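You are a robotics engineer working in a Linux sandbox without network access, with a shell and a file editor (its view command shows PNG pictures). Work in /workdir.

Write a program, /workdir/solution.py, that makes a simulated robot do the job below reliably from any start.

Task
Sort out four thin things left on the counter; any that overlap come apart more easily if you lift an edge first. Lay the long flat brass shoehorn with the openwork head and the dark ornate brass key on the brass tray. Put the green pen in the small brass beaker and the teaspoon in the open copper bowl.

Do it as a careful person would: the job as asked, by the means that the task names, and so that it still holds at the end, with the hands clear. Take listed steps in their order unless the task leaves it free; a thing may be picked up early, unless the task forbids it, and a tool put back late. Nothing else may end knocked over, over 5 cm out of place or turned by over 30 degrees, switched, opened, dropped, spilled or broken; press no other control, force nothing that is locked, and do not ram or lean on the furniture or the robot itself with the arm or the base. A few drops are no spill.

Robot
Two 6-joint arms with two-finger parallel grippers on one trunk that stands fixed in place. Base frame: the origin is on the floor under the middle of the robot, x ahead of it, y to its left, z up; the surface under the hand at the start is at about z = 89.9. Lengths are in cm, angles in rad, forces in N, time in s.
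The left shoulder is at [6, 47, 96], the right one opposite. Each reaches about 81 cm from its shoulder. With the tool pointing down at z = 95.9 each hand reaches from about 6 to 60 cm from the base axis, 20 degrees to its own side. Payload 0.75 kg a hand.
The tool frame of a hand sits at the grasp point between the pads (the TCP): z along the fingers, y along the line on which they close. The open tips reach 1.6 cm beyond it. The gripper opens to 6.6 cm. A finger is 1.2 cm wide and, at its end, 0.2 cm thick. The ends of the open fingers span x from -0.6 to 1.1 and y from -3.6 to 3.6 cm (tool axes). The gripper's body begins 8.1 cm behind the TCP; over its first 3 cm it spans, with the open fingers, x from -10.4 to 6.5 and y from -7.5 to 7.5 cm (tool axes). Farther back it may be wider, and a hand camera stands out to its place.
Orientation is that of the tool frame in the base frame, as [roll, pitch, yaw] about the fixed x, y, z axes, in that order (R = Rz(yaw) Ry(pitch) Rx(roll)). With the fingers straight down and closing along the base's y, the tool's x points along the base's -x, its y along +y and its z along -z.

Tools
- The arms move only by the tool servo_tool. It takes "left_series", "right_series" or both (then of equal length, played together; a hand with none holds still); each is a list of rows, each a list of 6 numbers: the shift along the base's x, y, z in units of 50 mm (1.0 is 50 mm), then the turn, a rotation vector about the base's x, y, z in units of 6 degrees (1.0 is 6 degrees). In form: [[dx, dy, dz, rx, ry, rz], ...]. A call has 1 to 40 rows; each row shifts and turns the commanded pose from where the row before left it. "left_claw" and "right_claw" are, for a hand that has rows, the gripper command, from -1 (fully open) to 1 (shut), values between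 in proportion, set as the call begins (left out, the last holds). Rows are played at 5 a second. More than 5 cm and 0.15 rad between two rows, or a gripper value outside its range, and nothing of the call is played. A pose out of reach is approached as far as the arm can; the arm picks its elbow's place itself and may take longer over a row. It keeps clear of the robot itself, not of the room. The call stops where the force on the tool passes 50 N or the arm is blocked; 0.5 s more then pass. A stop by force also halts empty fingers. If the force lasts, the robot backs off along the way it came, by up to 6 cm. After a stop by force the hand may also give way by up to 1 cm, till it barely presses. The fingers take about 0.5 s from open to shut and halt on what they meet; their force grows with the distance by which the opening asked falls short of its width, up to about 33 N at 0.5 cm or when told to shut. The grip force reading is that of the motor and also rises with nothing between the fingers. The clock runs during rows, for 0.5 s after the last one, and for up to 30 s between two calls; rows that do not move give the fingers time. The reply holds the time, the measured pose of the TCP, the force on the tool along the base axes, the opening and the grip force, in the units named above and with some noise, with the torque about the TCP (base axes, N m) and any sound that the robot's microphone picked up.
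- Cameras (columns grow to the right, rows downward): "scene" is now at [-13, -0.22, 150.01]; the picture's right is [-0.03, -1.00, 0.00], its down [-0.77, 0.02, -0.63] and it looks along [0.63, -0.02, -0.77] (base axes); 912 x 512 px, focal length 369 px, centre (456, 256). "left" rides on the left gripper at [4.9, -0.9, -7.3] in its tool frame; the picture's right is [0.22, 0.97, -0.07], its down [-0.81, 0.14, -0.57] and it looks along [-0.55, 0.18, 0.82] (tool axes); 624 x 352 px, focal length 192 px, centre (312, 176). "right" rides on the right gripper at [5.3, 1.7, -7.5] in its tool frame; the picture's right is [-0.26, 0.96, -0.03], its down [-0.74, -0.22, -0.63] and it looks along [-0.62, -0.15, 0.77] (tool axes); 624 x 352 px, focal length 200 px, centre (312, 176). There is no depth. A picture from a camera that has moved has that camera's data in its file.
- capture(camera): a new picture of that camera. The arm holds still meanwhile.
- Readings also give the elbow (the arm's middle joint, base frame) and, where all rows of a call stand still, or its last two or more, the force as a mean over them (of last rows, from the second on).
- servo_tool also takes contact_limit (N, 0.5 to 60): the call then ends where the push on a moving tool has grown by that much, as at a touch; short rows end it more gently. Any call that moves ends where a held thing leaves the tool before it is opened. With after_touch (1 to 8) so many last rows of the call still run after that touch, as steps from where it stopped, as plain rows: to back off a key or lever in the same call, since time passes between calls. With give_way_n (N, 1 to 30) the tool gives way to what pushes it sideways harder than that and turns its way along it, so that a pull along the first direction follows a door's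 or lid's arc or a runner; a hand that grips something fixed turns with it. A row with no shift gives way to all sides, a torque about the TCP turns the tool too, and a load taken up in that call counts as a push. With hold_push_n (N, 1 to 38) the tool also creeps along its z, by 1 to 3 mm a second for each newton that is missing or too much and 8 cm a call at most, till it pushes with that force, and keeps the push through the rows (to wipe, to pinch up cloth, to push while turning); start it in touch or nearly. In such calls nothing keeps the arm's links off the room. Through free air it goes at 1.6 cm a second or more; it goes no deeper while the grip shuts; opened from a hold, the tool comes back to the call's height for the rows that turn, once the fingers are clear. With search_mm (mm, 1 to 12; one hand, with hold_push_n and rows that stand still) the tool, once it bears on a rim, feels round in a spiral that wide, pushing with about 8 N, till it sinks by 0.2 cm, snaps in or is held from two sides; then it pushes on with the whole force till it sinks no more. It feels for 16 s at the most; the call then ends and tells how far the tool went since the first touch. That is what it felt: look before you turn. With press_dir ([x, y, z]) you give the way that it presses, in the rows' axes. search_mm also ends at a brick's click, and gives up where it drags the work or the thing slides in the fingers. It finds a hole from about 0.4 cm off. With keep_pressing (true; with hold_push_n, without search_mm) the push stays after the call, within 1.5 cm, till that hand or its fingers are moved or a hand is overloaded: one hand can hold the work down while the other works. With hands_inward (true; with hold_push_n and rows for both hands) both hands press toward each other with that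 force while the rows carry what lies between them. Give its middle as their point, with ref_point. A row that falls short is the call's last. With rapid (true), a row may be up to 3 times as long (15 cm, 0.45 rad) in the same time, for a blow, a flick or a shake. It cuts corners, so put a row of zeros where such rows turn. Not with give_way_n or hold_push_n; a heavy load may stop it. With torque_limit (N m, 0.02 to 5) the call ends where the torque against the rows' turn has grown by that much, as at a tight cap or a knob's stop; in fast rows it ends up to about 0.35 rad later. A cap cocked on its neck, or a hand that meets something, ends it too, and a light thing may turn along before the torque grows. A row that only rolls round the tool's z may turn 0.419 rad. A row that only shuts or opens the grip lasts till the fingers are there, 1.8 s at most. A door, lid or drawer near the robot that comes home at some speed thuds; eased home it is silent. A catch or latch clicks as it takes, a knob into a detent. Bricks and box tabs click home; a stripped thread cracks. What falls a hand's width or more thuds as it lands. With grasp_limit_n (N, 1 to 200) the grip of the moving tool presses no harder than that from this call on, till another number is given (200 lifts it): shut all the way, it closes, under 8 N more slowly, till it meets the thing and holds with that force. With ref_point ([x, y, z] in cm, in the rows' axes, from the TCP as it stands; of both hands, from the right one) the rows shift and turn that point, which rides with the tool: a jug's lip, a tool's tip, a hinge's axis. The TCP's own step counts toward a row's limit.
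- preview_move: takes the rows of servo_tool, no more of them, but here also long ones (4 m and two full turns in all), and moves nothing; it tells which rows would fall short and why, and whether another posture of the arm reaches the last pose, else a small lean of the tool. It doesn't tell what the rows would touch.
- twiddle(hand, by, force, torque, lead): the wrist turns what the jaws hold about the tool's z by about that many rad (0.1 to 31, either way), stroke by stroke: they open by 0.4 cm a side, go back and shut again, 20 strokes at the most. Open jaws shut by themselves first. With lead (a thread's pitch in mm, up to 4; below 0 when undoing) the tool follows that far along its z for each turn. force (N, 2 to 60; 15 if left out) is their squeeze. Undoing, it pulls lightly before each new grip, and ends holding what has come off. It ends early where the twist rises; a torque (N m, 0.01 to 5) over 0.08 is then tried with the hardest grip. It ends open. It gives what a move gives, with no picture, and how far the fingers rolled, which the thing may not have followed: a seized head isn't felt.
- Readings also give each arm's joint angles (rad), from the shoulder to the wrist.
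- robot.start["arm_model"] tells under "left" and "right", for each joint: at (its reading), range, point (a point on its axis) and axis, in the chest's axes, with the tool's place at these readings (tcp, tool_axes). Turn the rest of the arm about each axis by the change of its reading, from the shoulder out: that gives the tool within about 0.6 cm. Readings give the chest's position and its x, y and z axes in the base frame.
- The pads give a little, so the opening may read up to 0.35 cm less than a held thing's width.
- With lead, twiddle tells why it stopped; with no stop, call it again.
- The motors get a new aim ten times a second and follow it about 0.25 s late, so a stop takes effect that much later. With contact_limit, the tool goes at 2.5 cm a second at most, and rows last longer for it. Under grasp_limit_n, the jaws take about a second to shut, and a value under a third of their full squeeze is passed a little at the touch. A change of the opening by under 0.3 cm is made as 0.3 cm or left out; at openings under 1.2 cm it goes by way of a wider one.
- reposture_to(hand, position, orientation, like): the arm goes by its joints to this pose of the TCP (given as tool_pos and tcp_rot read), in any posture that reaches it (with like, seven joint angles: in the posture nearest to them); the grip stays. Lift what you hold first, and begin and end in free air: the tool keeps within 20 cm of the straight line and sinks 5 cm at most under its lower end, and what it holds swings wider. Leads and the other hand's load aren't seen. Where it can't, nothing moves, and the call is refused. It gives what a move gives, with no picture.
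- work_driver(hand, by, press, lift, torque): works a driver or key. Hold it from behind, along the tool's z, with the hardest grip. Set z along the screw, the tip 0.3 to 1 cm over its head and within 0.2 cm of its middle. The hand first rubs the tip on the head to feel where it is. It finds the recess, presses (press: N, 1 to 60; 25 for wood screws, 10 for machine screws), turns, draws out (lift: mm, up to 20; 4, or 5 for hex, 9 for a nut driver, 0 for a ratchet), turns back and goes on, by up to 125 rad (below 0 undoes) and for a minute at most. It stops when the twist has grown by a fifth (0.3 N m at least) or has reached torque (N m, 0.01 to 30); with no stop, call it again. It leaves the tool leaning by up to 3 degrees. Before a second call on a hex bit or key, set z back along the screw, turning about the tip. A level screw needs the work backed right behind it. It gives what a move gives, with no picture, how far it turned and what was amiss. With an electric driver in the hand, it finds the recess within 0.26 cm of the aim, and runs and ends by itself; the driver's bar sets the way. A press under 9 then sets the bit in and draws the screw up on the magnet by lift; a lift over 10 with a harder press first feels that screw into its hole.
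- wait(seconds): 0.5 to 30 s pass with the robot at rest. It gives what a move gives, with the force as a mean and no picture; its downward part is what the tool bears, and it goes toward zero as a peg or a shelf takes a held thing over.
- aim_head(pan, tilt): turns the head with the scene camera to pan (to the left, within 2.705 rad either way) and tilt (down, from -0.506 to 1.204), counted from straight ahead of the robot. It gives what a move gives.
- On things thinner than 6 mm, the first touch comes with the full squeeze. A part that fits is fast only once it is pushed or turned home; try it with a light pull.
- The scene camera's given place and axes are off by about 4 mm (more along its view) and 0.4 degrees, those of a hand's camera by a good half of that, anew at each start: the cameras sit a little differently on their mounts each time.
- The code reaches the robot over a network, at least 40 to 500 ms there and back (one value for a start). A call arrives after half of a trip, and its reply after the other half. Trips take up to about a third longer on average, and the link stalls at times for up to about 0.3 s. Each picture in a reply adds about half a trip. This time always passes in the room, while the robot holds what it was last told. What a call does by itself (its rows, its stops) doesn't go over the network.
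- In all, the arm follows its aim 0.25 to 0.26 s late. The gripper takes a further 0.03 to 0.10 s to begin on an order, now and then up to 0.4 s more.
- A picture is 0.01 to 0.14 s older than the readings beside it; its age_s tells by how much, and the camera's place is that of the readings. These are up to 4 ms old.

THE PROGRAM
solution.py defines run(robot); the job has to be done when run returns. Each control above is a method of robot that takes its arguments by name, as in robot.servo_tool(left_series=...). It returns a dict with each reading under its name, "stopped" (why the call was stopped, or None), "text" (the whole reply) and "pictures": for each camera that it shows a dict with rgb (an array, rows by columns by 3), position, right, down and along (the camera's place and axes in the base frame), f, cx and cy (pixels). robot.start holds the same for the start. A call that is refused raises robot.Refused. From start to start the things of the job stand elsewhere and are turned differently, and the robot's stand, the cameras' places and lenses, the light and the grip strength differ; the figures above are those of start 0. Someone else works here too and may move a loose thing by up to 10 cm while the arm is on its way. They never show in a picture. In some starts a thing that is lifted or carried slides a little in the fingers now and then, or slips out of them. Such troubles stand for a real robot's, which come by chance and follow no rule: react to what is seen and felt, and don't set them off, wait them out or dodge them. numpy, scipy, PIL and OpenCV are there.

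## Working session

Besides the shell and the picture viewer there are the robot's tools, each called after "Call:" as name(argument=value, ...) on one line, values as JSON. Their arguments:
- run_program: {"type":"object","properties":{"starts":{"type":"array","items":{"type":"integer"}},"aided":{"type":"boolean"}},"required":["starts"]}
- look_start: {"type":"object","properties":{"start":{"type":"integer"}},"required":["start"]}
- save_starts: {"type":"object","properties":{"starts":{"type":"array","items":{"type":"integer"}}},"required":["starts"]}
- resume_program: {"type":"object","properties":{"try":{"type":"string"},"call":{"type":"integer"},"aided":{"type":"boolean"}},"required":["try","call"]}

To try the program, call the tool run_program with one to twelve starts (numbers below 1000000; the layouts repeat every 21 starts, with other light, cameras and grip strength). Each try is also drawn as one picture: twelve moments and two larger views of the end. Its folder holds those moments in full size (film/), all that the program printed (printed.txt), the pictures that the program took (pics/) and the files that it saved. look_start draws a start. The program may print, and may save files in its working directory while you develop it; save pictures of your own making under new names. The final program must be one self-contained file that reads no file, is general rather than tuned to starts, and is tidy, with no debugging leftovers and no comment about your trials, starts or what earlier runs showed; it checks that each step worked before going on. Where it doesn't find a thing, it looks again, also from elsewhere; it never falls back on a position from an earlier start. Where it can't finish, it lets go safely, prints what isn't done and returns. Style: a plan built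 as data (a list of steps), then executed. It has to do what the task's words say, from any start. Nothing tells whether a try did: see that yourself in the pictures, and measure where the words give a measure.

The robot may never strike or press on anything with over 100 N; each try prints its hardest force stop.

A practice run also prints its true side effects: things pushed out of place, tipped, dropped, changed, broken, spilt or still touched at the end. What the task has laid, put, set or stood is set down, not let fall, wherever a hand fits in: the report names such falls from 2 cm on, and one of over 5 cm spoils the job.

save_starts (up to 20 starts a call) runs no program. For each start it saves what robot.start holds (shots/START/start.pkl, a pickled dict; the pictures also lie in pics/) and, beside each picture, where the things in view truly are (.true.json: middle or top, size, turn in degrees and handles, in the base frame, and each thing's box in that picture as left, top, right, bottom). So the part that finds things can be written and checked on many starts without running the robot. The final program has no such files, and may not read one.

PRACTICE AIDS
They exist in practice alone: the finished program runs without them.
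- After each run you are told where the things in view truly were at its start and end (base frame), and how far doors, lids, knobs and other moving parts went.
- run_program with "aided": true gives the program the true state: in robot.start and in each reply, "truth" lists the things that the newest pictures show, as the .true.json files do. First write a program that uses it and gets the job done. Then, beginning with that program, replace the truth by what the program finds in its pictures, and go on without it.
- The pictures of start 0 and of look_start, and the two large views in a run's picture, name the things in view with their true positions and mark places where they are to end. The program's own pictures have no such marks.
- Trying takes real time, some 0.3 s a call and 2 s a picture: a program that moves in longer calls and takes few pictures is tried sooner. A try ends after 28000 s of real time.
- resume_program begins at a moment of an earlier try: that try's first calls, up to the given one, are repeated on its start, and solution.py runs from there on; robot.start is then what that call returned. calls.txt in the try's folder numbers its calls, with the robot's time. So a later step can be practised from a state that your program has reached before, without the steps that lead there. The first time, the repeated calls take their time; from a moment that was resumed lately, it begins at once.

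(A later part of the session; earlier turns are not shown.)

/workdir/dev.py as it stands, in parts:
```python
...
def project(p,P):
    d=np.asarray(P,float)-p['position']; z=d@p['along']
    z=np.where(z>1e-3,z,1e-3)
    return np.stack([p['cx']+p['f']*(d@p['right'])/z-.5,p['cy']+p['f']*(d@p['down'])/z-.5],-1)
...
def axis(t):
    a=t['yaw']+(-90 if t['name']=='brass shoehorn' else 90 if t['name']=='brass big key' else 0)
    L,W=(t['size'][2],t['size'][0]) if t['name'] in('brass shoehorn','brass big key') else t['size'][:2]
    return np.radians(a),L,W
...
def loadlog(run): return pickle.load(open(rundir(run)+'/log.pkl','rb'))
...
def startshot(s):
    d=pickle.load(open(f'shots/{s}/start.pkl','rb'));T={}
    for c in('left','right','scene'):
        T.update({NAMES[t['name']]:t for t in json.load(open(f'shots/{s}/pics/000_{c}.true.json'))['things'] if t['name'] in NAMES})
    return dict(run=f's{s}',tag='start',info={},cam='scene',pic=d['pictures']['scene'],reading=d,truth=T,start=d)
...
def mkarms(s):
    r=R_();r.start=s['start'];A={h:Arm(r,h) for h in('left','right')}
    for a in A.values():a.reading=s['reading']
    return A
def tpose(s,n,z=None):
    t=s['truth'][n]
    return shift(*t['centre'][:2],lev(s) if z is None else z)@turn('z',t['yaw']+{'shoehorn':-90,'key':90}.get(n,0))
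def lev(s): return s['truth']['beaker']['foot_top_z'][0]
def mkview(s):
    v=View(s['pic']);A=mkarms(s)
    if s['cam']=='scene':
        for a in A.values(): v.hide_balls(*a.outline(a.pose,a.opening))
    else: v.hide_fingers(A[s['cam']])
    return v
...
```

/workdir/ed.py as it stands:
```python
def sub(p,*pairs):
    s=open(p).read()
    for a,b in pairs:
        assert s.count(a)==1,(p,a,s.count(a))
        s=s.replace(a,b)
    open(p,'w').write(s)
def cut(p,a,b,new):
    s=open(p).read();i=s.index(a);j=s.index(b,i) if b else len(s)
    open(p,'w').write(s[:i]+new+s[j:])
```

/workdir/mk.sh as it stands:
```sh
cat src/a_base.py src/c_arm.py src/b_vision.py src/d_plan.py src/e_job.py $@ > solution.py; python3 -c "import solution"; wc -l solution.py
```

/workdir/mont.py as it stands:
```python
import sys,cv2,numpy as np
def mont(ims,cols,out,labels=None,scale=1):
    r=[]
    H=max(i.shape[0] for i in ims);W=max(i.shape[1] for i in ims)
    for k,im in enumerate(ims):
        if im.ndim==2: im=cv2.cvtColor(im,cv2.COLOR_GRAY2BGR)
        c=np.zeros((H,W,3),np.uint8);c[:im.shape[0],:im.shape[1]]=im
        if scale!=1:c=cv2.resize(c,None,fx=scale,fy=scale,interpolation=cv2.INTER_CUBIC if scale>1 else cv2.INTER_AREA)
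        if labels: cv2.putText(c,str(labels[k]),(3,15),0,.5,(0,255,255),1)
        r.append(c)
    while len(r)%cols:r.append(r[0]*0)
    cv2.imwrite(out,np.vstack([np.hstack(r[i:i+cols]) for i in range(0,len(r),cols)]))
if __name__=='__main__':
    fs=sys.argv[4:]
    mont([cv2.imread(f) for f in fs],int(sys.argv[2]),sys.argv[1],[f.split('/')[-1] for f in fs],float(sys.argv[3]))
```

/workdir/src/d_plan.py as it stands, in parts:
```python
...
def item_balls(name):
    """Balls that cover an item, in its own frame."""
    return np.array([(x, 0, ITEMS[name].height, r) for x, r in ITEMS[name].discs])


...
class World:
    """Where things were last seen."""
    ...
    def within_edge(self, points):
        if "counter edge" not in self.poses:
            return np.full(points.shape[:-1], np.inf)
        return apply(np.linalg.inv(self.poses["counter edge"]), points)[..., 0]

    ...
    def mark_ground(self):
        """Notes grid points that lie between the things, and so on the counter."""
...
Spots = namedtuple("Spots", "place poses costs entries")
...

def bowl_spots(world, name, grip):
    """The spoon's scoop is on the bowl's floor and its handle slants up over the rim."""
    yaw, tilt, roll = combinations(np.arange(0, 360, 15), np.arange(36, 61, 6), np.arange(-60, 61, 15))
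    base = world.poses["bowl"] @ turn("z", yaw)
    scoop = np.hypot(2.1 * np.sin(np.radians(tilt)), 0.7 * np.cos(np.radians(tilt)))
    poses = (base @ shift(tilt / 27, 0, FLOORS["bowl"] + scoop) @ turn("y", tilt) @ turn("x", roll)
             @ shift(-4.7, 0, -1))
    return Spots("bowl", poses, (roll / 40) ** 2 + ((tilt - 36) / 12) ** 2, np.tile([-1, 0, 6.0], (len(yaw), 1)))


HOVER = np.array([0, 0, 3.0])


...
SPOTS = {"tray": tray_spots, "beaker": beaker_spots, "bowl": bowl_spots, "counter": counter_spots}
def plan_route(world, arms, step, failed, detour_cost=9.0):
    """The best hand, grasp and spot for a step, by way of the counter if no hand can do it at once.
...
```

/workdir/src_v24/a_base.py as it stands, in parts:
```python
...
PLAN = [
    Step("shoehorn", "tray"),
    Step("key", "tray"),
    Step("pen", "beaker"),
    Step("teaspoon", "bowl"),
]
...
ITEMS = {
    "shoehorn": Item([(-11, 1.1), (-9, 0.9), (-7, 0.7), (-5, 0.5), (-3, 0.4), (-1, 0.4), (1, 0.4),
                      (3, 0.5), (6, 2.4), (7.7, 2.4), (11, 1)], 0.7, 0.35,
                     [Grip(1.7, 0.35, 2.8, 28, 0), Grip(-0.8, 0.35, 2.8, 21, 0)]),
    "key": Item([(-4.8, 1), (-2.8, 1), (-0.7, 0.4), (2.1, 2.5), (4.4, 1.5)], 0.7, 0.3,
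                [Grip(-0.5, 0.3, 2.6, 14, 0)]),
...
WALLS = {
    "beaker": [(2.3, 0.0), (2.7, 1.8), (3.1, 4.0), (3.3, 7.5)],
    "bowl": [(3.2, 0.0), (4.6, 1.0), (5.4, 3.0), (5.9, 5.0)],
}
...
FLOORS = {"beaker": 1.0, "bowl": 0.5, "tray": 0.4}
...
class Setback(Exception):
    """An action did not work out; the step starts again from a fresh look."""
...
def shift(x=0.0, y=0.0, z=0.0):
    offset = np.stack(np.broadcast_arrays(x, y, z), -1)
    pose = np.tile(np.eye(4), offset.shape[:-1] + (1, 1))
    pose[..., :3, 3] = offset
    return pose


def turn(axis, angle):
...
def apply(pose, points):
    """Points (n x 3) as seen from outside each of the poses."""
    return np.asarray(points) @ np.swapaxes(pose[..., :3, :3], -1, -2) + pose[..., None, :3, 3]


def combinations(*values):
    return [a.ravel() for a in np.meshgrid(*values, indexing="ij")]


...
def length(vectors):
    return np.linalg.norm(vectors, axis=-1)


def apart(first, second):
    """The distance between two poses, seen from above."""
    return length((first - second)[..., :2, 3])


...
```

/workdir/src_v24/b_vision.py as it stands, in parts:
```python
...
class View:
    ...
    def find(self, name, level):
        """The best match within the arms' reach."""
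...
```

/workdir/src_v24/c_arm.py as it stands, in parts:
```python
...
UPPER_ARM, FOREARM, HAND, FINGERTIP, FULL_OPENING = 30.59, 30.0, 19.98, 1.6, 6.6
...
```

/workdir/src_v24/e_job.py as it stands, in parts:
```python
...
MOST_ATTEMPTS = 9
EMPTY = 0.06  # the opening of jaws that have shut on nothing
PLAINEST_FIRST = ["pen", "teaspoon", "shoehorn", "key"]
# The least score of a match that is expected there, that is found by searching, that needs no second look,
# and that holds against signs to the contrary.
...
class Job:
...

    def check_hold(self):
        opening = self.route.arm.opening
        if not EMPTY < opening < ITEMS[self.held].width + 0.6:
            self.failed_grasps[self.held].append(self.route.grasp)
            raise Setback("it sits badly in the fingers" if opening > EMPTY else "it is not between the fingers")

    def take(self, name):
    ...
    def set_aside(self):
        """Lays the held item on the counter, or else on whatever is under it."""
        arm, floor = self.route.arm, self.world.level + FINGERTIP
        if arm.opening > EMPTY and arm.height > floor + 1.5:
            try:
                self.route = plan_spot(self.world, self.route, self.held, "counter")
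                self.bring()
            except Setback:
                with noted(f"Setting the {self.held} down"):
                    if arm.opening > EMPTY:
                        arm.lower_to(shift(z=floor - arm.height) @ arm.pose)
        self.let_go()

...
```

```bash
cd /workdir && cat > t37.py <<'E'
"""coverage for moved bowls under variants of the bowl spots"""
from dev import *
import dev,sys,time
def pts(n,p):
    if n in ITEMS: b=item_balls(n);return apply(p,b[:,:3])[:,:2],b[:,3]
    if n in WALLS: return p[None,:2,3],np.array([WALLS[n][-1][0]])
    g=np.column_stack(combinations(np.arange(-12,12.1,2),np.arange(-8,8.1,2),[0]));return apply(p,g)[:,:2],np.ones(len(g))
def free(P,n):
    a,ra=pts(n,P[n])
    if a[:,0].max()>69.5: return False
    return all((length(a[:,None]-b)-ra[:,None]-rb).min()>1.5 for m in P if m not in(n,'counter edge') for b,rb in [pts(m,P[m])])
def mk(tilts,opts):
  def spots(world,name,grip):
    yaw, tilt, roll, o = combinations(np.arange(0, 360, 15), tilts, np.arange(-60, 61, 15),np.arange(len(opts)))
    back,rise=np.array(opts)[o].T
    base = world.poses["bowl"] @ turn("z", yaw)
    scoop = np.hypot(2.1 * np.sin(np.radians(tilt)), 0.7 * np.cos(np.radians(tilt)))
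    poses = (base @ shift(np.minimum(tilt / 27,2.3)-back, 0, FLOORS["bowl"] + scoop+rise) @ turn("y", tilt) @ turn("x", roll) @ shift(-4.7, 0, -1))
    return Spots("bowl", poses, (roll / 40) ** 2 + ((tilt - 36) / 12) ** 2+3*rise+back, np.tile([-1, 0, 6.0], (len(yaw), 1))-np.outer(rise,[0,0,1]))
  return spots
T=[36,42,48,54,60]
V={'now':mk(T,[(0,0)]),'b2':mk(T,[(0,0),(2,0)]),'b2r1':mk(T,[(0,0),(2,1)]),'b3r1':mk(T,[(0,0),(3,1)])}
rng=np.random.default_rng(3);cases=[]
for st in range(20):
    s=startshot(st);A=list(mkarms(s).values());P0={k:tpose(s,k) for k in s['truth']}
    P0['counter edge']=mkview(s).find('counter edge',lev(s)).pose
    W=World(lev(s),s['pic']['position']);W.poses=dict(P0);W.mark_ground();W.delivered={'pen'}
    for n in('pen','key','shoehorn'): del P0[n]
    for i in range(4):
        for _ in range(200):
            a=rng.uniform(0,6.28);P=dict(P0);P['bowl']=shift(*rng.uniform(5,10)*np.array([np.cos(a),np.sin(a)]))@P0['bowl']
            if free(P,'bowl'):break
        else: continue
        d=min(apart(P['bowl'],shift(*a.shoulder)) for a in A);W.poses=P;o=[]
        if d>71:
          for k,f in V.items():
            dev.SPOTS['bowl']=f;t=time.process_time()
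            try: r=plan_route(W,A,PLAN[3],[]);o.append('%s%s%4.0f'%(r.arm.side[0],r.place[0],r.cost))
            except Setback: o.append('  --  ')
          print(st,P['bowl'][:2,3].round(),'%.1f'%d,*o,'%.1fs'%(time.process_time()-t),flush=True)
        cases.append(d)
print(len(cases))
E
timeout 570 python t37.py
```

```text
0 [69. -1.] 77.5 rb  11 rb  11 rb  11 rb  11 0.5s
0 [69. -1.] 78.5 rb  19 rb  19 rb  19 rb  19 0.5s
0 [61.  2.] 71.5 rb   6 rb   6 rb   6 rb   6 0.8s
1 [67. 10.] 71.3 rc  20 rc  20 rc  20 rc  20 0.9s
1 [64. -4.] 72.0 rb   5 rb   5 rb   5 rb   5 0.8s
2 [65.  7.] 71.2 lb   8 lb   8 lb   8 lb   8 0.9s
4 [65.  2.] 74.4 rb  10 rb  10 rb  10 rb  10 0.8s
5 [65.  1.] 75.1 rb  12 rb  12 rb  12 rb  12 0.6s
5 [65.  1.] 74.6 rb  12 rb  12 rb  12 rb  12 0.6s
5 [66.  1.] 75.8 rb  14 rb  14 rb  14 rb  14 0.5s
5 [67.  2.] 75.8 rc  31 rc  29 rc  26 rc  25 0.5s
6 [68. 10.] 72.4   --   rc  33 rc  27 rc  26 0.8s
6 [69.  7.] 75.2   --   rc  32 rc  28 rc  26 0.7s
7 [69. 12.] 72.3 lb  11 lb  11 lb  11 lb  11 0.7s
8 [65. -6.] 71.9 rb   4 rb   4 rb   4 rb   4 0.8s
10 [67.  4.] 74.2 lb   9 lb   9 lb   9 lb   9 0.9s
11 [68.  5.] 74.7   --   rc  34 rc  30 rc  27 0.6s
11 [65.  4.] 73.1 lb  20 lb  20 lb  20 lb  18 0.6s
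11 [66.  4.] 73.9 rc  27 lb  22 rc  25 rc  25 0.6s
12 [67.  6.] 73.8 rc  20 rc  20 lb  18 lb  15 0.7s
12 [67.  9.] 71.5 rc  18 rc  18 rc  18 lb  18 0.8s
13 [68.  8.] 73.1 lb  10 lb  10 lb  10 lb  10 0.8s
13 [67.  7.] 72.5 lb   9 lb   9 lb   9 lb   9 0.8s
14 [67.  5.] 74.0 lb  10 lb  10 lb  10 lb  10 0.8s
14 [66.  3.] 73.9 lb  10 lb  10 lb  10 lb  10 0.9s
16 [66.  8.] 71.6 lb  14 lb  14 lb  14 lb  14 0.7s
16 [68.  3.] 76.3 rc  25 rc  25 lb  20 lb  17 0.5s
16 [69.  8.] 74.8 rc  34 lb  26 rc  26 rc  24 0.5s
16 [68.  1.] 77.3 rc  26 rc  26 lb  21 lb  18 0.4s
17 [65. -0.] 74.9 rb   6 rb   6 rb   6 rb   6 0.8s
17 [63.  0.] 74.0 rb   6 rb   6 rb   6 rb   6 0.9s
18 [67. -0.] 76.7 rb  10 rb  10 rb  10 rb  10 0.5s
18 [66.  3.] 74.7 rb  14 rb  14 rb  14 rb  14 0.6s
18 [62.  3.] 71.0 rb   7 rb   7 rb   7 rb   7 0.8s
18 [69. -5.] 76.1 rb   9 rb   9 rb   9 rb   9 0.6s
19 [62. -2.] 71.5 rb   4 rb   4 rb   4 rb   4 0.9s
19 [66.  2.] 74.8 rb  11 rb  11 rb  11 rb  11 0.6s
19 [61. -2.] 71.2 rb   4 rb   4 rb   4 rb   4 0.9s
80
```

```bash
cd /workdir && python - <<'E'
from ed import *
cut('src/d_plan.py','def bowl_spots','HOVER =','''def bowl_spots(world, name, grip):
    """The spoon's handle slants up over the rim; its scoop is on the floor or, for a far bowl, a little short of it."""
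    yaw, tilt, roll, short = combinations(np.arange(0, 360, 15), np.arange(36, 61, 6), np.arange(-60, 61, 15), [0, 1])
    base = world.poses["bowl"] @ turn("z", yaw)
    scoop = np.hypot(2.1 * np.sin(np.radians(tilt)), 0.7 * np.cos(np.radians(tilt)))
    poses = (base @ shift(tilt / 27 - 2.4 * short, 0, FLOORS["bowl"] + scoop + short) @ turn("y", tilt)
             @ turn("x", roll) @ shift(-4.7, 0, -1))
    costs = (roll / 40) ** 2 + ((tilt - 36) / 12) ** 2 + 7 * short
    return Spots("bowl", poses, costs, shift(-1, 0, 6 - short)[:, :3, 3])


''')
sub('src/e_job.py',
('''EMPTY = 0.06  # the opening of jaws that have shut on nothing
''','''EMPTY = 0.06  # the opening of jaws that have shut on nothing
THIN = {"teaspoon"}  # on edge it can sink so far into the pads that the jaws read empty
'''),
('''    def check_hold(self):
        opening = self.route.arm.opening
        if not EMPTY < opening < ITEMS[self.held].width + 0.6:
            self.failed_grasps[self.held].append(self.route.grasp)
            raise Setback("it sits badly in the fingers" if opening > EMPTY else "it is not between the fingers")
''','''    def hand_is_empty(self):
        """Whether the jaws have shut on nothing; of a thin item that was lifted, the robot must report the loss."""
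        arm = self.route.arm
        in_doubt = self.held in THIN and self.is_lifted() and "left the tool" not in arm.reading["text"]
        return arm.opening < EMPTY and not in_doubt

    def is_lifted(self):
        return self.route.arm.height > self.world.level + FINGERTIP + 1.5

    def check_hold(self):
        empty = self.hand_is_empty()
        if empty or self.route.arm.opening > ITEMS[self.held].width + 0.6:
            self.failed_grasps[self.held].append(self.route.grasp)
            raise Setback("it is not between the fingers" if empty else "it sits badly in the fingers")
'''),
('''        if arm.opening > EMPTY and arm.height > floor + 1.5:
''','''        if self.is_lifted() and not self.hand_is_empty():
'''),
('''                    if arm.opening > EMPTY:
''','''                    if not self.hand_is_empty():
'''))
E
sh mk.sh src/z_spy.py; awk 'length>120' src/[a-e]_{base,arm,vision,plan,job}.py 2>/dev/null; grep -n "left the tool" mock.py | head -3
python - <<'E'
from dev import *
L=loadlog('24.190')
for n,k,r in L:
    if n=='servo_tool' and r['stopped']: print('left the tool' in r['text'], r['text'][:200])
E
(timeout 500 python mock.py 1 | tail -5) & (timeout 500 python mock.py 6,slip | tail -8); wait
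```

```text
1190 solution.py
True time: 182.1
left_tool_pos: [30.32, 46.94, 115.5]
left_tcp_rot: [-3.124, -0.024, -3.142]
left_wrist_force: [-0.7, -0.3, -1.1]
left_torque: [-0.03, -0.28, -0.03]
left_gripper_width: 6.6
left_grasp_force
Done: shoehorn to the tray
Done: key to the tray
Done: pen to the beaker
Done: teaspoon to the bowl
  calls 171 inside {'pen': 'beaker', 'teaspoon': 'bowl'} [0.4, 0.0] 4s
The pen: it is not between the fingers
  [slip pen]
The pen: it is not between the fingers
Done: shoehorn to the tray
Done: key to the tray
Done: pen to the beaker
Done: teaspoon to the bowl
  calls 182 inside {'pen': 'beaker', 'teaspoon': 'bowl'} [0.4, 0.0] 5s
```

Call:
run_program(starts=[190,191,195,74,75,76,77,78,79,80,81,82], aided=true)

```text
start 190: the program ran to its end; ended at 373 s after 196 calls; force stops 0; side effects: none; picture: runs/025_start190/film.png
truly, at the start (base frame, cm): brass big key middle [49.2, -23.4, 89.7], turned -83.0 degrees; tarnished brass tray middle [67.7, -24.6, 90.2], turned -85.0 degrees; teaspoon middle [54.2, -9.2, 90.2], turned -83.0 degrees; copper weighing bowl middle [64.8, 2.1, 92.0], turned 83.0 degrees; brass shoehorn middle [48.2, -11.1, 89.7], turned -3.0 degrees; pen middle [34.4, 16.5, 90.0], turned -87.0 degrees; brass beaker middle [58.8, 22.2, 93.2], turned 84.0 degrees
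truly, at the end (base frame, cm): brass big key middle [63.3, -21.0, 90.0], turned -1.0 degrees; tarnished brass tray middle [67.7, -24.6, 90.2], turned -85.0 degrees; teaspoon middle [64.1, 4.2, 93.2], turned -129.0 degrees; copper weighing bowl middle [63.7, 1.6, 92.0], turned 86.0 degrees; brass shoehorn middle [67.9, -24.4, 90.3], turned -26.0 degrees; pen middle [59.3, 20.3, 96.6], turned 113.0 degrees; brass beaker middle [58.8, 22.1, 93.2], turned 84.0 degrees; coin middle [51.2, 64.0, 89.6], turned -83.0 degrees; gift card middle [31.7, 75.2, 89.5], turned -3.0 degrees; coin middle [55.2, 65.0, 89.6], turned -83.0 degrees
truly, parts that move: card reader enter key slides from 0 (shut) to 2 (open) mm: -0 at the start, -0 to -0 on the way, -0 at the end; card reader cancel key slides from 0 (shut) to 2 (open) mm: -0 at the start, -0 to -0 on the way, -0 at the end; card reader five key slides from 0 (shut) to 2 (open) mm: -0 at the start, -0 to -0 on the way, -0 at the end; shop scale tare button slides from 0 (shut) to 2 (open) mm: -0 at the start, -0 to -0 on the way, -0 at the end; left stock cupboard door turns from 0 (shut) to 108 (open) degrees: 0 at the start, 0 to 0 on the way, 0 at the end; counter kettle bail turns from 0 (shut) to 70 (open) degrees: 0 at the start, 0 to 0 on the way, 0 at the end; right stock cupboard door turns from 0 (shut) to 108 (open) degrees: 0 at the start, 0 to 0 on the way, 0 at the end; left hot plate heat dial turns from 210 (shut) to 0 (open) degrees: 210 at the start, 210 to 210 on the way, 210 at the end
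The key: it is not where it was seen
Done: shoehorn to the tray
Done: key to the tray
Done: pen to the beaker
Done: teaspoon to the bowl

start 191: the program ran to its end; ended at 334 s after 193 calls; force stops 0; side effects: none; picture: runs/025_start191/film.png
truly, at the start (base frame, cm): brass big key middle [44.0, -12.4, 90.2], turned -85.0 degrees; tarnished brass tray middle [61.0, -12.7, 90.7], turned -97.0 degrees; teaspoon middle [49.6, 1.6, 90.7], turned -85.0 degrees; copper weighing bowl middle [56.5, 10.4, 92.5], turned -80.0 degrees; brass shoehorn middle [43.4, -0.1, 90.2], turned -5.0 degrees; pen middle [37.0, 25.6, 90.5], turned -71.0 degrees; brass beaker middle [58.0, 21.9, 93.7], turned 89.0 degrees
truly, at the end (base frame, cm): brass big key middle [57.4, -7.8, 90.5], turned -17.0 degrees; tarnished brass tray middle [61.0, -12.7, 90.7], turned -97.0 degrees; teaspoon middle [57.0, 12.9, 93.6], turned -132.0 degrees; copper weighing bowl middle [56.5, 10.4, 92.5], turned -80.0 degrees; brass shoehorn middle [61.2, -12.7, 90.8], turned 143.0 degrees; pen middle [58.0, 19.8, 97.0], turned 92.0 degrees; brass beaker middle [58.0, 21.9, 93.7], turned 89.0 degrees; coin middle [49.3, 74.8, 90.1], turned 95.0 degrees
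truly, parts that move: shop scale tare button slides from 0 (shut) to 2 (open) mm: -0 at the start, -0 to -0 on the way, -0 at the end; card reader enter key slides from 0 (shut) to 2 (open) mm: -0 at the start, -0 to -0 on the way, -0 at the end; left stock cupboard door turns from 0 (shut) to 108 (open) degrees: 0 at the start, 0 to 0 on the way, 0 at the end; counter kettle bail turns from 0 (shut) to 70 (open) degrees: 0 at the start, 0 to 0 on the way, 0 at the end; left hot plate heat dial turns from 210 (shut) to 0 (open) degrees: 210 at the start, 210 to 210 on the way, 210 at the end; right stock cupboard door turns from 0 (shut) to 108 (open) degrees: 0 at the start, 0 to 0 on the way, 0 at the end; counter pressure cooker yoke turns from 0 (shut) to 70 (open) degrees: 0 at the start, 0 to 0 on the way, 0 at the end; counter clamp spindle slides from 0 (shut) to 16 (open) mm: -0 at the start, -0 to -0 on the way, -0 at the end
Done: shoehorn to the tray
Done: key to the tray
Done: pen to the beaker
Done: teaspoon to the bowl

start 195: the program ran to its end; ended at 379 s after 256 calls; force stops 0; side effects: teaspoon was let fall 2 cm into its place; picture: runs/025_start195/film.png
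truly, at the start (base frame, cm): brass big key middle [44.9, -18.5, 90.4], turned -86.0 degrees; tarnished brass tray middle [62.6, -17.8, 90.9], turned -97.0 degrees; teaspoon middle [50.6, -4.5, 90.9], turned -86.0 degrees; copper weighing bowl middle [60.1, 5.8, 92.7], turned -133.0 degrees; brass shoehorn middle [44.5, -6.2, 90.5], turned -6.0 degrees; pen middle [33.5, 20.5, 90.7], turned 128.0 degrees; brass beaker middle [56.1, 18.8, 93.9], turned 72.0 degrees
truly, at the end (base frame, cm): brass big key middle [59.0, -13.8, 90.7], turned -26.0 degrees; tarnished brass tray middle [62.1, -17.8, 90.9], turned -98.0 degrees; teaspoon middle [60.8, 7.6, 93.8], turned -125.0 degrees; copper weighing bowl middle [60.1, 5.8, 92.7], turned -133.0 degrees; brass shoehorn middle [62.4, -17.7, 91.0], turned -38.0 degrees; pen middle [56.8, 16.9, 97.4], turned 103.0 degrees; brass beaker middle [56.1, 18.8, 93.9], turned 72.0 degrees; coin middle [50.9, 68.7, 90.3], turned -86.0 degrees; coin middle [54.8, 69.5, 90.3], turned 94.0 degrees; card reader enter key middle [53.5, 73.8, 92.6], slid to -0.0 (shut 0.0, open 0.2); gift card middle [31.9, 80.8, 90.2], turned -6.0 degrees; card reader cancel key middle [52.7, 77.0, 92.6], slid to -0.0 (shut 0.0, open 0.2)
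truly, parts that move: card reader enter key slides from 0 (shut) to 2 (open) mm: -0 at the start, -0 to -0 on the way, -0 at the end; card reader five key slides from 0 (shut) to 2 (open) mm: -0 at the start, -0 to -0 on the way, -0 at the end; shop scale tare button slides from 0 (shut) to 2 (open) mm: -0 at the start, -0 to -0 on the way, -0 at the end; left stock cupboard door turns from 0 (shut) to 108 (open) degrees: 0 at the start, 0 to 0 on the way, 0 at the end; card reader cancel key slides from 0 (shut) to 2 (open) mm: -0 at the start, -0 to -0 on the way, -0 at the end; counter kettle bail turns from 0 (shut) to 70 (open) degrees: 0 at the start, 0 to 0 on the way, 0 at the end; right stock cupboard door turns from 0 (shut) to 108 (open) degrees: 0 at the start, 0 to 0 on the way, 0 at the end; left hot plate heat dial turns from 210 (shut) to 0 (open) degrees: 210 at the start, 210 to 210 on the way, 210 at the end
The shoehorn: stopped in row 5 (right hand): the held thing left the tool; the commanded pose is now the measured one
Done: shoehorn to the tray
Done: key to the tray
Done: pen to the beaker
Done: teaspoon to the bowl

start 74: the program ran to its end; ended at 464 s after 223 calls; force stops 0; side effects: teaspoon was let fall 2 cm into its place; picture: runs/025_start74/film.png
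truly, at the start (base frame, cm): brass big key middle [46.2, -16.9, 91.0], turned -84.0 degrees; tarnished brass tray middle [64.3, -17.6, 91.5], turned -87.0 degrees; teaspoon middle [51.4, -2.8, 91.5], turned -84.0 degrees; copper weighing bowl middle [58.6, 5.3, 93.2], turned -88.0 degrees; brass shoehorn middle [45.3, -4.7, 91.0], turned -4.0 degrees; pen middle [41.5, 14.6, 91.2], turned 41.0 degrees; brass beaker middle [62.5, 15.2, 94.5], turned 168.0 degrees
truly, at the end (base frame, cm): brass big key middle [60.1, -14.3, 91.3], turned -9.0 degrees; tarnished brass tray middle [64.3, -17.6, 91.5], turned -87.0 degrees; teaspoon middle [64.6, 3.4, 94.3], turned -125.0 degrees; copper weighing bowl middle [63.5, 1.8, 93.2], turned -87.0 degrees; brass shoehorn middle [64.5, -17.7, 91.5], turned -27.0 degrees; pen middle [63.7, 13.5, 97.7], turned 123.0 degrees; brass beaker middle [62.4, 15.2, 94.5], turned 168.0 degrees; coin middle [49.1, 70.4, 90.9], turned -84.0 degrees; coin middle [53.0, 71.4, 90.9], turned -84.0 degrees; card reader enter key middle [51.5, 75.6, 93.2], slid to -0.0 (shut 0.0, open 0.2); gift card middle [29.7, 81.8, 90.8], turned -4.0 degrees; card reader cancel key middle [50.6, 78.7, 93.2], slid to -0.0 (shut 0.0, open 0.2); card reader five key middle [54.2, 78.0, 93.8], slid to -0.0 (shut 0.0, open 0.2)
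truly, parts that move: card reader five key slides from 0 (shut) to 2 (open) mm: -0 at the start, -0 to -0 on the way, -0 at the end; card reader enter key slides from 0 (shut) to 2 (open) mm: -0 at the start, -0 to -0 on the way, -0 at the end; card reader cancel key slides from 0 (shut) to 2 (open) mm: -0 at the start, -0 to -0 on the way, -0 at the end; shop scale tare button slides from 0 (shut) to 2 (open) mm: -0 at the start, -0 to -0 on the way, -0 at the end; right stock cupboard door turns from 0 (shut) to 108 (open) degrees: 0 at the start, 0 to 0 on the way, 0 at the end; counter kettle bail turns from 0 (shut) to 70 (open) degrees: 0 at the start, 0 to 0 on the way, 0 at the end; left hot plate heat dial turns from 210 (shut) to 0 (open) degrees: 210 at the start, 210 to 210 on the way, 210 at the end; left stock cupboard door turns from 0 (shut) to 108 (open) degrees: 0 at the start, 0 to 0 on the way, 0 at the end
The teaspoon: the bowl is no longer to be seen
Done: shoehorn to the tray
Done: key to the tray
Done: pen to the beaker
Done: teaspoon to the bowl

start 75: the program ran to its end; ended at 323 s after 193 calls; force stops 0; side effects: none; picture: runs/025_start75/film.png
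truly, at the start (base frame, cm): brass big key middle [41.0, -18.3, 90.3], turned -90.0 degrees; tarnished brass tray middle [59.5, -21.1, 90.8], turned -90.0 degrees; teaspoon middle [47.7, -4.8, 90.8], turned -90.0 degrees; copper weighing bowl middle [60.0, 4.5, 92.6], turned -167.0 degrees; brass shoehorn middle [41.4, -6.0, 90.3], turned -10.0 degrees; pen middle [40.8, 8.5, 90.6], turned -15.0 degrees; brass beaker middle [54.1, 20.7, 93.8], turned -72.0 degrees; coin middle [53.2, 68.3, 90.2], turned -90.0 degrees; coin middle [57.2, 68.8, 90.2], turned -90.0 degrees; gift card middle [35.2, 81.7, 90.1], turned -10.0 degrees
truly, at the end (base frame, cm): brass big key middle [55.8, -17.2, 90.6], turned -20.0 degrees; tarnished brass tray middle [59.3, -21.4, 90.8], turned -90.0 degrees; teaspoon middle [60.5, 6.6, 93.7], turned -136.0 degrees; copper weighing bowl middle [59.7, 4.3, 92.6], turned -167.0 degrees; brass shoehorn middle [59.7, -20.9, 90.9], turned -30.0 degrees; pen middle [54.9, 18.8, 97.1], turned 108.0 degrees; brass beaker middle [54.1, 20.7, 93.8], turned -72.0 degrees; coin middle [53.2, 68.3, 90.2], turned -90.0 degrees; guarantee card middle [61.8, -37.7, 90.2], turned 0.0 degrees; mug middle [63.9, -59.2, 94.8], turned 110.0 degrees; coin middle [57.2, 68.8, 90.2], turned -90.0 degrees; card reader enter key middle [56.2, 73.1, 92.5], slid to -0.0 (shut 0.0, open 0.2); gift card middle [35.2, 81.7, 90.1], turned -10.0 degrees
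truly, parts that move: card reader enter key slides from 0 (shut) to 2 (open) mm: -0 at the start, -0 to -0 on the way, -0 at the end; card reader cancel key slides from 0 (shut) to 2 (open) mm: -0 at the start, -0 to -0 on the way, -0 at the end; right stock cupboard door turns from 0 (shut) to 108 (open) degrees: 0 at the start, 0 to 0 on the way, 0 at the end; counter kettle bail turns from 0 (shut) to 70 (open) degrees: 0 at the start, 0 to 0 on the way, 0 at the end; left hot plate heat dial turns from 210 (shut) to 0 (open) degrees: 210 at the start, 210 to 210 on the way, 210 at the end; shop scale tare button slides from 0 (shut) to 2 (open) mm: -0 at the start, -0 to -0 on the way, -0 at the end; counter clamp spindle slides from 0 (shut) to 16 (open) mm: -0 at the start, -0 to -0 on the way, -0 at the end; counter pressure cooker yoke turns from 0 (shut) to 70 (open) degrees: 0 at the start, 0 to 0 on the way, 0 at the end
Done: shoehorn to the tray
Done: key to the tray
Done: pen to the beaker
Done: teaspoon to the bowl

start 76: the program ran to its end; ended at 318 s after 193 calls; force stops 0; side effects: none; picture: runs/025_start76/film.png
truly, at the start (base frame, cm): brass big key middle [41.1, -13.5, 90.2], turned -89.0 degrees; tarnished brass tray middle [59.2, -15.7, 90.7], turned -95.0 degrees; teaspoon middle [47.7, 0.1, 90.6], turned -89.0 degrees; copper weighing bowl middle [59.5, 10.7, 92.4], turned -102.0 degrees; brass shoehorn middle [41.4, -1.2, 90.2], turned -9.0 degrees; pen middle [38.8, 17.6, 90.4], turned 100.0 degrees; brass beaker middle [62.8, 21.2, 93.7], turned -174.0 degrees
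truly, at the end (base frame, cm): brass big key middle [55.8, -11.2, 90.5], turned -19.0 degrees; tarnished brass tray middle [59.2, -15.7, 90.7], turned -95.0 degrees; teaspoon middle [59.5, 8.8, 93.5], turned 84.0 degrees; copper weighing bowl middle [59.5, 10.7, 92.4], turned -102.0 degrees; brass shoehorn middle [59.7, -15.3, 90.7], turned -35.0 degrees; pen middle [63.9, 19.5, 97.1], turned 112.0 degrees; brass beaker middle [62.9, 21.2, 93.7], turned -174.0 degrees; mug middle [64.3, -54.2, 94.7], turned 111.0 degrees; coin middle [52.7, 73.1, 90.0], turned -89.0 degrees; steel teapot lid middle [63.5, -69.2, 101.2], turned 31.0 degrees; guarantee card middle [62.0, -32.8, 90.0], turned 1.0 degrees
truly, parts that move: top right unit drawer slides from 0 (shut) to 475 (open) mm: 0 at the start, 0 to 0 on the way, 0 at the end; counter kettle bail turns from 0 (shut) to 70 (open) degrees: 0 at the start, 0 to 0 on the way, 0 at the end; left hot plate heat dial turns from 210 (shut) to 0 (open) degrees: 210 at the start, 210 to 210 on the way, 210 at the end; right stock cupboard door turns from 0 (shut) to 108 (open) degrees: 0 at the start, 0 to 0 on the way, 0 at the end; right hot plate heat dial turns from 210 (shut) to 0 (open) degrees: 210 at the start, 210 to 210 on the way, 210 at the end; counter pressure cooker yoke turns from 0 (shut) to 70 (open) degrees: 0 at the start, 0 to 0 on the way, 0 at the end; counter clamp spindle slides from 0 (shut) to 16 (open) mm: -0 at the start, -0 to -0 on the way, -0 at the end; counter pressure cooker clamp screw turns from 0 (shut) to 1080 (open) degrees: -0 at the start, -0 to -0 on the way, -0 at the end
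Done: shoehorn to the tray
Done: key to the tray
Done: pen to the beaker
Done: teaspoon to the bowl

start 77: the program ran to its end; ended at 395 s after 229 calls; force stops 0; side effects: none; picture: runs/025_start77/film.png
truly, at the start (base frame, cm): brass big key middle [42.0, -18.8, 90.1], turned -88.0 degrees; tarnished brass tray middle [60.8, -20.3, 90.6], turned -88.0 degrees; teaspoon middle [48.4, -5.1, 90.5], turned -88.0 degrees; copper weighing bowl middle [60.5, 5.0, 92.3], turned 61.0 degrees; brass shoehorn middle [42.2, -6.5, 90.1], turned -8.0 degrees; pen middle [33.5, 12.5, 90.3], turned -162.0 degrees; brass beaker middle [53.5, 25.5, 93.6], turned 43.0 degrees
truly, at the end (base frame, cm): brass big key middle [57.6, -15.6, 90.4], turned -21.0 degrees; tarnished brass tray middle [60.8, -20.3, 90.6], turned -88.0 degrees; teaspoon middle [59.9, 1.4, 93.9], turned 83.0 degrees; copper weighing bowl middle [60.5, 5.0, 92.3], turned 61.0 degrees; brass shoehorn middle [60.8, -19.5, 90.9], turned -24.0 degrees; pen middle [53.5, 23.3, 96.8], turned 88.0 degrees; brass beaker middle [53.5, 25.5, 93.6], turned 43.0 degrees; coin middle [52.3, 68.0, 89.9], turned -88.0 degrees; coin middle [56.3, 68.6, 89.9], turned -88.0 degrees; gift card middle [34.0, 81.0, 89.9], turned -8.0 degrees; guarantee card middle [63.3, -37.7, 90.0], turned 2.0 degrees; mug middle [65.8, -59.2, 94.6], turned 112.0 degrees
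truly, parts that move: right stock cupboard door turns from 0 (shut) to 108 (open) degrees: 0 at the start, 0 to 0 on the way, 0 at the end; counter kettle bail turns from 0 (shut) to 70 (open) degrees: 0 at the start, 0 to 0 on the way, 0 at the end; left hot plate heat dial turns from 210 (shut) to 0 (open) degrees: 210 at the start, 210 to 210 on the way, 210 at the end; left stock cupboard door turns from 0 (shut) to 108 (open) degrees: 0 at the start, 0 to 0 on the way, 0 at the end; counter pressure cooker yoke turns from 0 (shut) to 70 (open) degrees: 0 at the start, 0 to 0 on the way, 0 at the end; counter clamp spindle slides from 0 (shut) to 16 (open) mm: -0 at the start, -0 to -0 on the way, -0 at the end; counter pressure cooker clamp screw turns from 0 (shut) to 1080 (open) degrees: -0 at the start, -0 to -0 on the way, -0 at the end
The teaspoon: stopped in row 1 (right hand): the held thing left the tool; the commanded pose is now the measured one
The teaspoon: it is not where it was seen
Done: shoehorn to the tray
Done: key to the tray
Done: pen to the beaker
Done: teaspoon to the bowl

start 78: the program ran to its end; ended at 379 s after 220 calls; force stops 0; side effects: none; picture: runs/025_start78/film.png
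truly, at the start (base frame, cm): brass big key middle [39.2, -18.4, 89.9], turned -89.0 degrees; tarnished brass tray middle [57.9, -20.2, 90.4], turned -89.0 degrees; teaspoon middle [45.8, -4.9, 90.4], turned -89.0 degrees; copper weighing bowl middle [59.7, 2.3, 92.2], turned 177.0 degrees; brass shoehorn middle [39.6, -6.1, 90.0], turned -9.0 degrees; pen middle [37.3, 12.1, 90.2], turned 145.0 degrees; brass beaker middle [61.1, 21.0, 93.4], turned 120.0 degrees; guarantee card middle [60.1, -37.7, 89.8], turned 1.0 degrees
truly, at the end (base frame, cm): brass big key middle [54.1, -17.4, 90.2], turned 174.0 degrees; tarnished brass tray middle [57.9, -20.2, 90.4], turned -89.0 degrees; teaspoon middle [60.5, 4.0, 93.4], turned -127.0 degrees; copper weighing bowl middle [59.5, 2.1, 92.2], turned 177.0 degrees; brass shoehorn middle [58.3, -20.0, 90.5], turned -30.0 degrees; pen middle [60.6, 19.0, 96.8], turned 75.0 degrees; brass beaker middle [61.1, 20.9, 93.4], turned 120.0 degrees; coin middle [51.1, 68.2, 89.8], turned -89.0 degrees; guarantee card middle [60.1, -37.7, 89.8], turned 1.0 degrees; mug middle [62.3, -59.2, 94.4], turned 111.0 degrees; coin middle [55.1, 68.7, 89.8], turned 91.0 degrees; card reader enter key middle [54.0, 73.1, 92.1], slid to -0.0 (shut 0.0, open 0.2); gift card middle [33.0, 81.5, 89.7], turned -9.0 degrees; card reader cancel key middle [53.5, 76.3, 92.1], slid to -0.0 (shut 0.0, open 0.2); steel teapot lid middle [61.4, -74.2, 101.0], turned 31.0 degrees; card reader five key middle [57.0, 75.2, 92.8], slid to -0.0 (shut 0.0, open 0.2)
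truly, parts that move: card reader enter key slides from 0 (shut) to 2 (open) mm: -0 at the start, -0 to -0 on the way, -0 at the end; card reader cancel key slides from 0 (shut) to 2 (open) mm: -0 at the start, -0 to -0 on the way, -0 at the end; card reader five key slides from 0 (shut) to 2 (open) mm: -0 at the start, -0 to -0 on the way, -0 at the end; counter kettle bail turns from 0 (shut) to 70 (open) degrees: 0 at the start, 0 to 0 on the way, 0 at the end; right stock cupboard door turns from 0 (shut) to 108 (open) degrees: 0 at the start, 0 to 0 on the way, 0 at the end; left hot plate heat dial turns from 210 (shut) to 0 (open) degrees: 210 at the start, 210 to 210 on the way, 210 at the end; shop scale tare button slides from 0 (shut) to 2 (open) mm: -0 at the start, -0 to -0 on the way, -0 at the end; counter clamp spindle slides from 0 (shut) to 16 (open) mm: -0 at the start, -0 to -0 on the way, -0 at the end
The teaspoon: it is not between the fingers
Done: shoehorn to the tray
Done: key to the tray
Done: pen to the beaker
Done: teaspoon to the bowl

start 79: the program ran to its end; ended at 308 s after 196 calls; force stops 0; side effects: teaspoon was let fall 2 cm into its place; picture: runs/025_start79/film.png
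truly, at the start (base frame, cm): brass big key middle [44.8, -15.1, 90.7], turned -96.0 degrees; tarnished brass tray middle [63.2, -19.2, 91.2], turned -96.0 degrees; teaspoon middle [53.0, -2.5, 91.1], turned -96.0 degrees; copper weighing bowl middle [61.5, 4.5, 92.9], turned -98.0 degrees; brass shoehorn middle [46.7, -2.9, 90.7], turned -16.0 degrees; pen middle [48.6, 19.6, 90.9], turned -1.0 degrees; brass beaker middle [62.8, 19.6, 94.2], turned -91.0 degrees
truly, at the end (base frame, cm): brass big key middle [59.6, -16.2, 91.0], turned -20.0 degrees; tarnished brass tray middle [63.2, -19.2, 91.2], turned -96.0 degrees; teaspoon middle [62.7, 6.5, 94.1], turned -145.0 degrees; copper weighing bowl middle [61.5, 4.4, 92.9], turned -98.0 degrees; brass shoehorn middle [63.6, -18.8, 91.3], turned -36.0 degrees; pen middle [62.8, 17.6, 97.5], turned 89.0 degrees; brass beaker middle [62.8, 19.6, 94.2], turned -91.0 degrees; mug middle [62.8, -58.4, 95.2], turned 104.0 degrees; steel teapot lid middle [60.1, -73.2, 101.7], turned 24.0 degrees; guarantee card middle [63.2, -36.8, 90.6], turned -6.0 degrees
truly, parts that move: top right unit drawer slides from 0 (shut) to 475 (open) mm: 0 at the start, 0 to 0 on the way, 0 at the end; counter kettle bail turns from 0 (shut) to 70 (open) degrees: 0 at the start, 0 to 0 on the way, 0 at the end; right stock cupboard door turns from 0 (shut) to 108 (open) degrees: 0 at the start, 0 to 0 on the way, 0 at the end; left hot plate heat dial turns from 210 (shut) to 0 (open) degrees: 210 at the start, 210 to 210 on the way, 210 at the end; shop scale tare button slides from 0 (shut) to 2 (open) mm: -0 at the start, -0 to -0 on the way, -0 at the end; left stock cupboard door turns from 0 (shut) to 108 (open) degrees: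 0 at the start, 0 to 0 on the way, 0 at the end; counter clamp spindle slides from 0 (shut) to 16 (open) mm: -0 at the start, -0 to -0 on the way, -0 at the end; counter pressure cooker yoke turns from 0 (shut) to 70 (open) degrees: 0 at the start, 0 to 0 on the way, 0 at the end
Done: shoehorn to the tray
Done: key to the tray
Done: pen to the beaker
Done: teaspoon to the bowl

start 80: the program ran to its end; ended at 355 s after 199 calls; force stops 0; side effects: teaspoon was let fall 2 cm into its place; picture: runs/025_start80/film.png
truly, at the start (base frame, cm): brass big key middle [42.2, -21.9, 91.0], turned -87.0 degrees; tarnished brass tray middle [60.3, -22.3, 91.5], turned -92.0 degrees; teaspoon middle [48.3, -8.1, 91.5], turned -87.0 degrees; copper weighing bowl middle [57.8, 0.1, 93.3], turned -26.0 degrees; brass shoehorn middle [42.1, -9.6, 91.0], turned -7.0 degrees; pen middle [33.2, 14.1, 91.3], turned 7.0 degrees; brass beaker middle [62.8, 13.7, 94.5], turned 144.0 degrees; coin middle [50.3, 65.1, 90.9], turned -87.0 degrees; coin middle [54.2, 65.8, 90.9], turned -87.0 degrees; gift card middle [31.6, 77.6, 90.8], turned -7.0 degrees; card reader cancel key middle [52.3, 73.4, 93.2], slid to -0.0 (shut 0.0, open 0.2)
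truly, at the end (base frame, cm): brass big key middle [57.7, -26.6, 91.3], turned -160.0 degrees; tarnished brass tray middle [60.3, -22.3, 91.5], turned -92.0 degrees; teaspoon middle [59.4, 1.9, 94.4], turned -140.0 degrees; copper weighing bowl middle [57.8, 0.1, 93.3], turned -25.0 degrees; brass shoehorn middle [61.0, -23.2, 91.8], turned -152.0 degrees; pen middle [61.6, 11.9, 97.7], turned 54.0 degrees; brass beaker middle [62.8, 13.7, 94.5], turned 144.0 degrees; coin middle [50.3, 65.1, 90.9], turned -87.0 degrees; coin middle [54.2, 65.8, 90.9], turned -87.0 degrees; card reader enter key middle [53.0, 70.1, 93.2], slid to -0.0 (shut 0.0, open 0.2); gift card middle [31.6, 77.6, 90.8], turned -7.0 degrees; card reader cancel key middle [52.3, 73.4, 93.2], slid to -0.0 (shut 0.0, open 0.2); guarantee card middle [64.0, -40.3, 90.9], turned 3.0 degrees
truly, parts that move: card reader cancel key slides from 0 (shut) to 2 (open) mm: -0 at the start, -0 to -0 on the way, -0 at the end; shop scale tare button slides from 0 (shut) to 2 (open) mm: -0 at the start, -0 to -0 on the way, -0 at the end; card reader enter key slides from 0 (shut) to 2 (open) mm: -0 at the start, -0 to -0 on the way, -0 at the end; right stock cupboard door turns from 0 (shut) to 108 (open) degrees: 0 at the start, 0 to 0 on the way, 0 at the end; counter kettle bail turns from 0 (shut) to 70 (open) degrees: 0 at the start, 0 to 0 on the way, 0 at the end; left hot plate heat dial turns from 210 (shut) to 0 (open) degrees: 210 at the start, 210 to 210 on the way, 210 at the end; left stock cupboard door turns from 0 (shut) to 108 (open) degrees: 0 at the start, 0 to 0 on the way, 0 at the end; counter clamp spindle slides from 0 (shut) to 16 (open) mm: -0 at the start, -0 to -0 on the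 way, -0 at the end
Done: shoehorn to the tray
Done: key to the tray
Done: pen to the beaker
Done: teaspoon to the bowl

start 81: the program ran to its end; ended at 346 s after 184 calls; force stops 0; side effects: none; picture: runs/025_start81/film.png
truly, at the start (base frame, cm): brass big key middle [46.3, -26.2, 91.2], turned -84.0 degrees; tarnished brass tray middle [65.1, -26.2, 91.7], turned -84.0 degrees; teaspoon middle [51.5, -12.1, 91.7], turned -84.0 degrees; copper weighing bowl middle [61.7, -3.4, 93.5], turned 150.0 degrees; brass shoehorn middle [45.4, -14.0, 91.2], turned -4.0 degrees; pen middle [38.1, 6.6, 91.5], turned 30.0 degrees; brass beaker middle [51.2, 11.0, 94.7], turned -93.0 degrees; coin middle [49.4, 61.1, 91.1], turned -84.0 degrees; gift card middle [30.0, 72.5, 91.0], turned -4.0 degrees; card reader enter key middle [51.8, 66.2, 93.4], slid to -0.0 (shut 0.0, open 0.2); coin middle [53.3, 62.1, 91.1], turned -84.0 degrees; card reader cancel key middle [50.9, 69.4, 93.4], slid to -0.0 (shut 0.0, open 0.2); card reader five key middle [54.5, 68.7, 94.0], slid to -0.0 (shut 0.0, open 0.2); card reader middle [58.5, 69.7, 93.6], turned -76.0 degrees
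truly, at the end (base frame, cm): brass big key middle [61.1, -23.0, 91.5], turned -11.0 degrees; tarnished brass tray middle [65.1, -26.2, 91.7], turned -84.0 degrees; teaspoon middle [64.1, -2.3, 94.8], turned -143.0 degrees; copper weighing bowl middle [61.7, -3.4, 93.5], turned 150.0 degrees; brass shoehorn middle [65.5, -25.9, 91.8], turned -24.0 degrees; pen middle [52.5, 9.5, 98.2], turned 109.0 degrees; brass beaker middle [51.2, 11.0, 94.7], turned -93.0 degrees; coin middle [49.4, 61.1, 91.1], turned -84.0 degrees; gift card middle [30.0, 72.5, 91.0], turned -4.0 degrees; card reader enter key middle [51.8, 66.2, 93.4], slid to -0.0 (shut 0.0, open 0.2); coin middle [53.3, 62.1, 91.1], turned -84.0 degrees; card reader cancel key middle [50.9, 69.4, 93.4], slid to -0.0 (shut 0.0, open 0.2); card reader five key middle [54.5, 68.7, 94.0], slid to -0.0 (shut 0.0, open 0.2); card reader middle [58.5, 69.7, 93.6], turned -76.0 degrees
truly, parts that move: card reader enter key slides from 0 (shut) to 2 (open) mm: -0 at the start, -0 to -0 on the way, -0 at the end; card reader cancel key slides from 0 (shut) to 2 (open) mm: -0 at the start, -0 to -0 on the way, -0 at the end; card reader five key slides from 0 (shut) to 2 (open) mm: -0 at the start, -0 to -0 on the way, -0 at the end; right stock cupboard door turns from 0 (shut) to 108 (open) degrees: 0 at the start, 0 to 0 on the way, 0 at the end; counter kettle bail turns from 0 (shut) to 70 (open) degrees: 0 at the start, 0 to 0 on the way, 0 at the end; left hot plate heat dial turns from 210 (shut) to 0 (open) degrees: 210 at the start, 210 to 210 on the way, 210 at the end; left stock cupboard door turns from 0 (shut) to 108 (open) degrees: 0 at the start, 0 to 0 on the way, 0 at the end; shop scale tare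 button slides from 0 (shut) to 2 (open) mm: -0 at the start, -0 to -0 on the way, -0 at the end
Done: shoehorn to the tray
Done: key to the tray
Done: pen to the beaker
Done: teaspoon to the bowl

start 82: the program ran to its end; ended at 322 s after 185 calls; force stops 0; side effects: none; picture: runs/025_start82/film.png
truly, at the start (base frame, cm): brass big key middle [51.7, -30.6, 90.7], turned -84.0 degrees; tarnished brass tray middle [69.5, -29.3, 91.2], turned -92.0 degrees; teaspoon middle [57.0, -16.5, 91.2], turned -84.0 degrees; copper weighing bowl middle [66.2, -7.4, 92.9], turned -157.0 degrees; brass shoehorn middle [50.9, -18.3, 90.7], turned -4.0 degrees; pen middle [45.5, 3.8, 90.9], turned 68.0 degrees; brass beaker middle [62.8, 18.0, 94.2], turned 34.0 degrees; gift card middle [35.5, 68.2, 90.5], turned -4.0 degrees; coin middle [54.9, 56.7, 90.6], turned -84.0 degrees; card reader enter key middle [57.3, 61.9, 92.9], slid to -0.0 (shut 0.0, open 0.2); card reader cancel key middle [56.5, 65.1, 92.9], slid to -0.0 (shut 0.0, open 0.2); coin middle [58.8, 57.7, 90.6], turned -84.0 degrees; card reader five key middle [60.0, 64.3, 93.5], slid to -0.0 (shut 0.0, open 0.2)
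truly, at the end (base frame, cm): brass big key middle [66.4, -24.8, 91.0], turned -18.0 degrees; tarnished brass tray middle [69.5, -29.3, 91.2], turned -92.0 degrees; teaspoon middle [67.6, -6.0, 94.1], turned -151.0 degrees; copper weighing bowl middle [66.2, -7.4, 92.9], turned -157.0 degrees; brass shoehorn middle [69.7, -29.1, 91.3], turned -32.0 degrees; pen middle [64.0, 16.3, 97.6], turned -57.0 degrees; brass beaker middle [62.8, 18.0, 94.2], turned 34.0 degrees; gift card middle [35.5, 68.2, 90.5], turned -4.0 degrees; coin middle [54.9, 56.7, 90.6], turned -84.0 degrees; card reader enter key middle [57.3, 61.9, 92.9], slid to -0.0 (shut 0.0, open 0.2); card reader cancel key middle [56.5, 65.1, 92.9], slid to -0.0 (shut 0.0, open 0.2); coin middle [58.8, 57.7, 90.6], turned -84.0 degrees; card reader five key middle [60.0, 64.3, 93.5], slid to -0.0 (shut 0.0, open 0.2)
truly, parts that move: card reader enter key slides from 0 (shut) to 2 (open) mm: -0 at the start, -0 to -0 on the way, -0 at the end; card reader cancel key slides from 0 (shut) to 2 (open) mm: -0 at the start, -0 to -0 on the way, -0 at the end; card reader five key slides from 0 (shut) to 2 (open) mm: -0 at the start, -0 to -0 on the way, -0 at the end; right stock cupboard door turns from 0 (shut) to 108 (open) degrees: 0 at the start, 0 to 0 on the way, 0 at the end; counter kettle bail turns from 0 (shut) to 70 (open) degrees: 0 at the start, 0 to 0 on the way, 0 at the end; left hot plate heat dial turns from 210 (shut) to 0 (open) degrees: 210 at the start, 210 to 210 on the way, 210 at the end; shop scale tare button slides from 0 (shut) to 2 (open) mm: -0 at the start, -0 to -0 on the way, -0 at the end; left stock cupboard door turns from 0 (shut) to 108 (open) degrees: 0 at the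 start, 0 to 0 on the way, 0 at the end
Done: shoehorn to the tray
Done: key to the tray
Done: pen to the beaker
Done: teaspoon to the bowl
```

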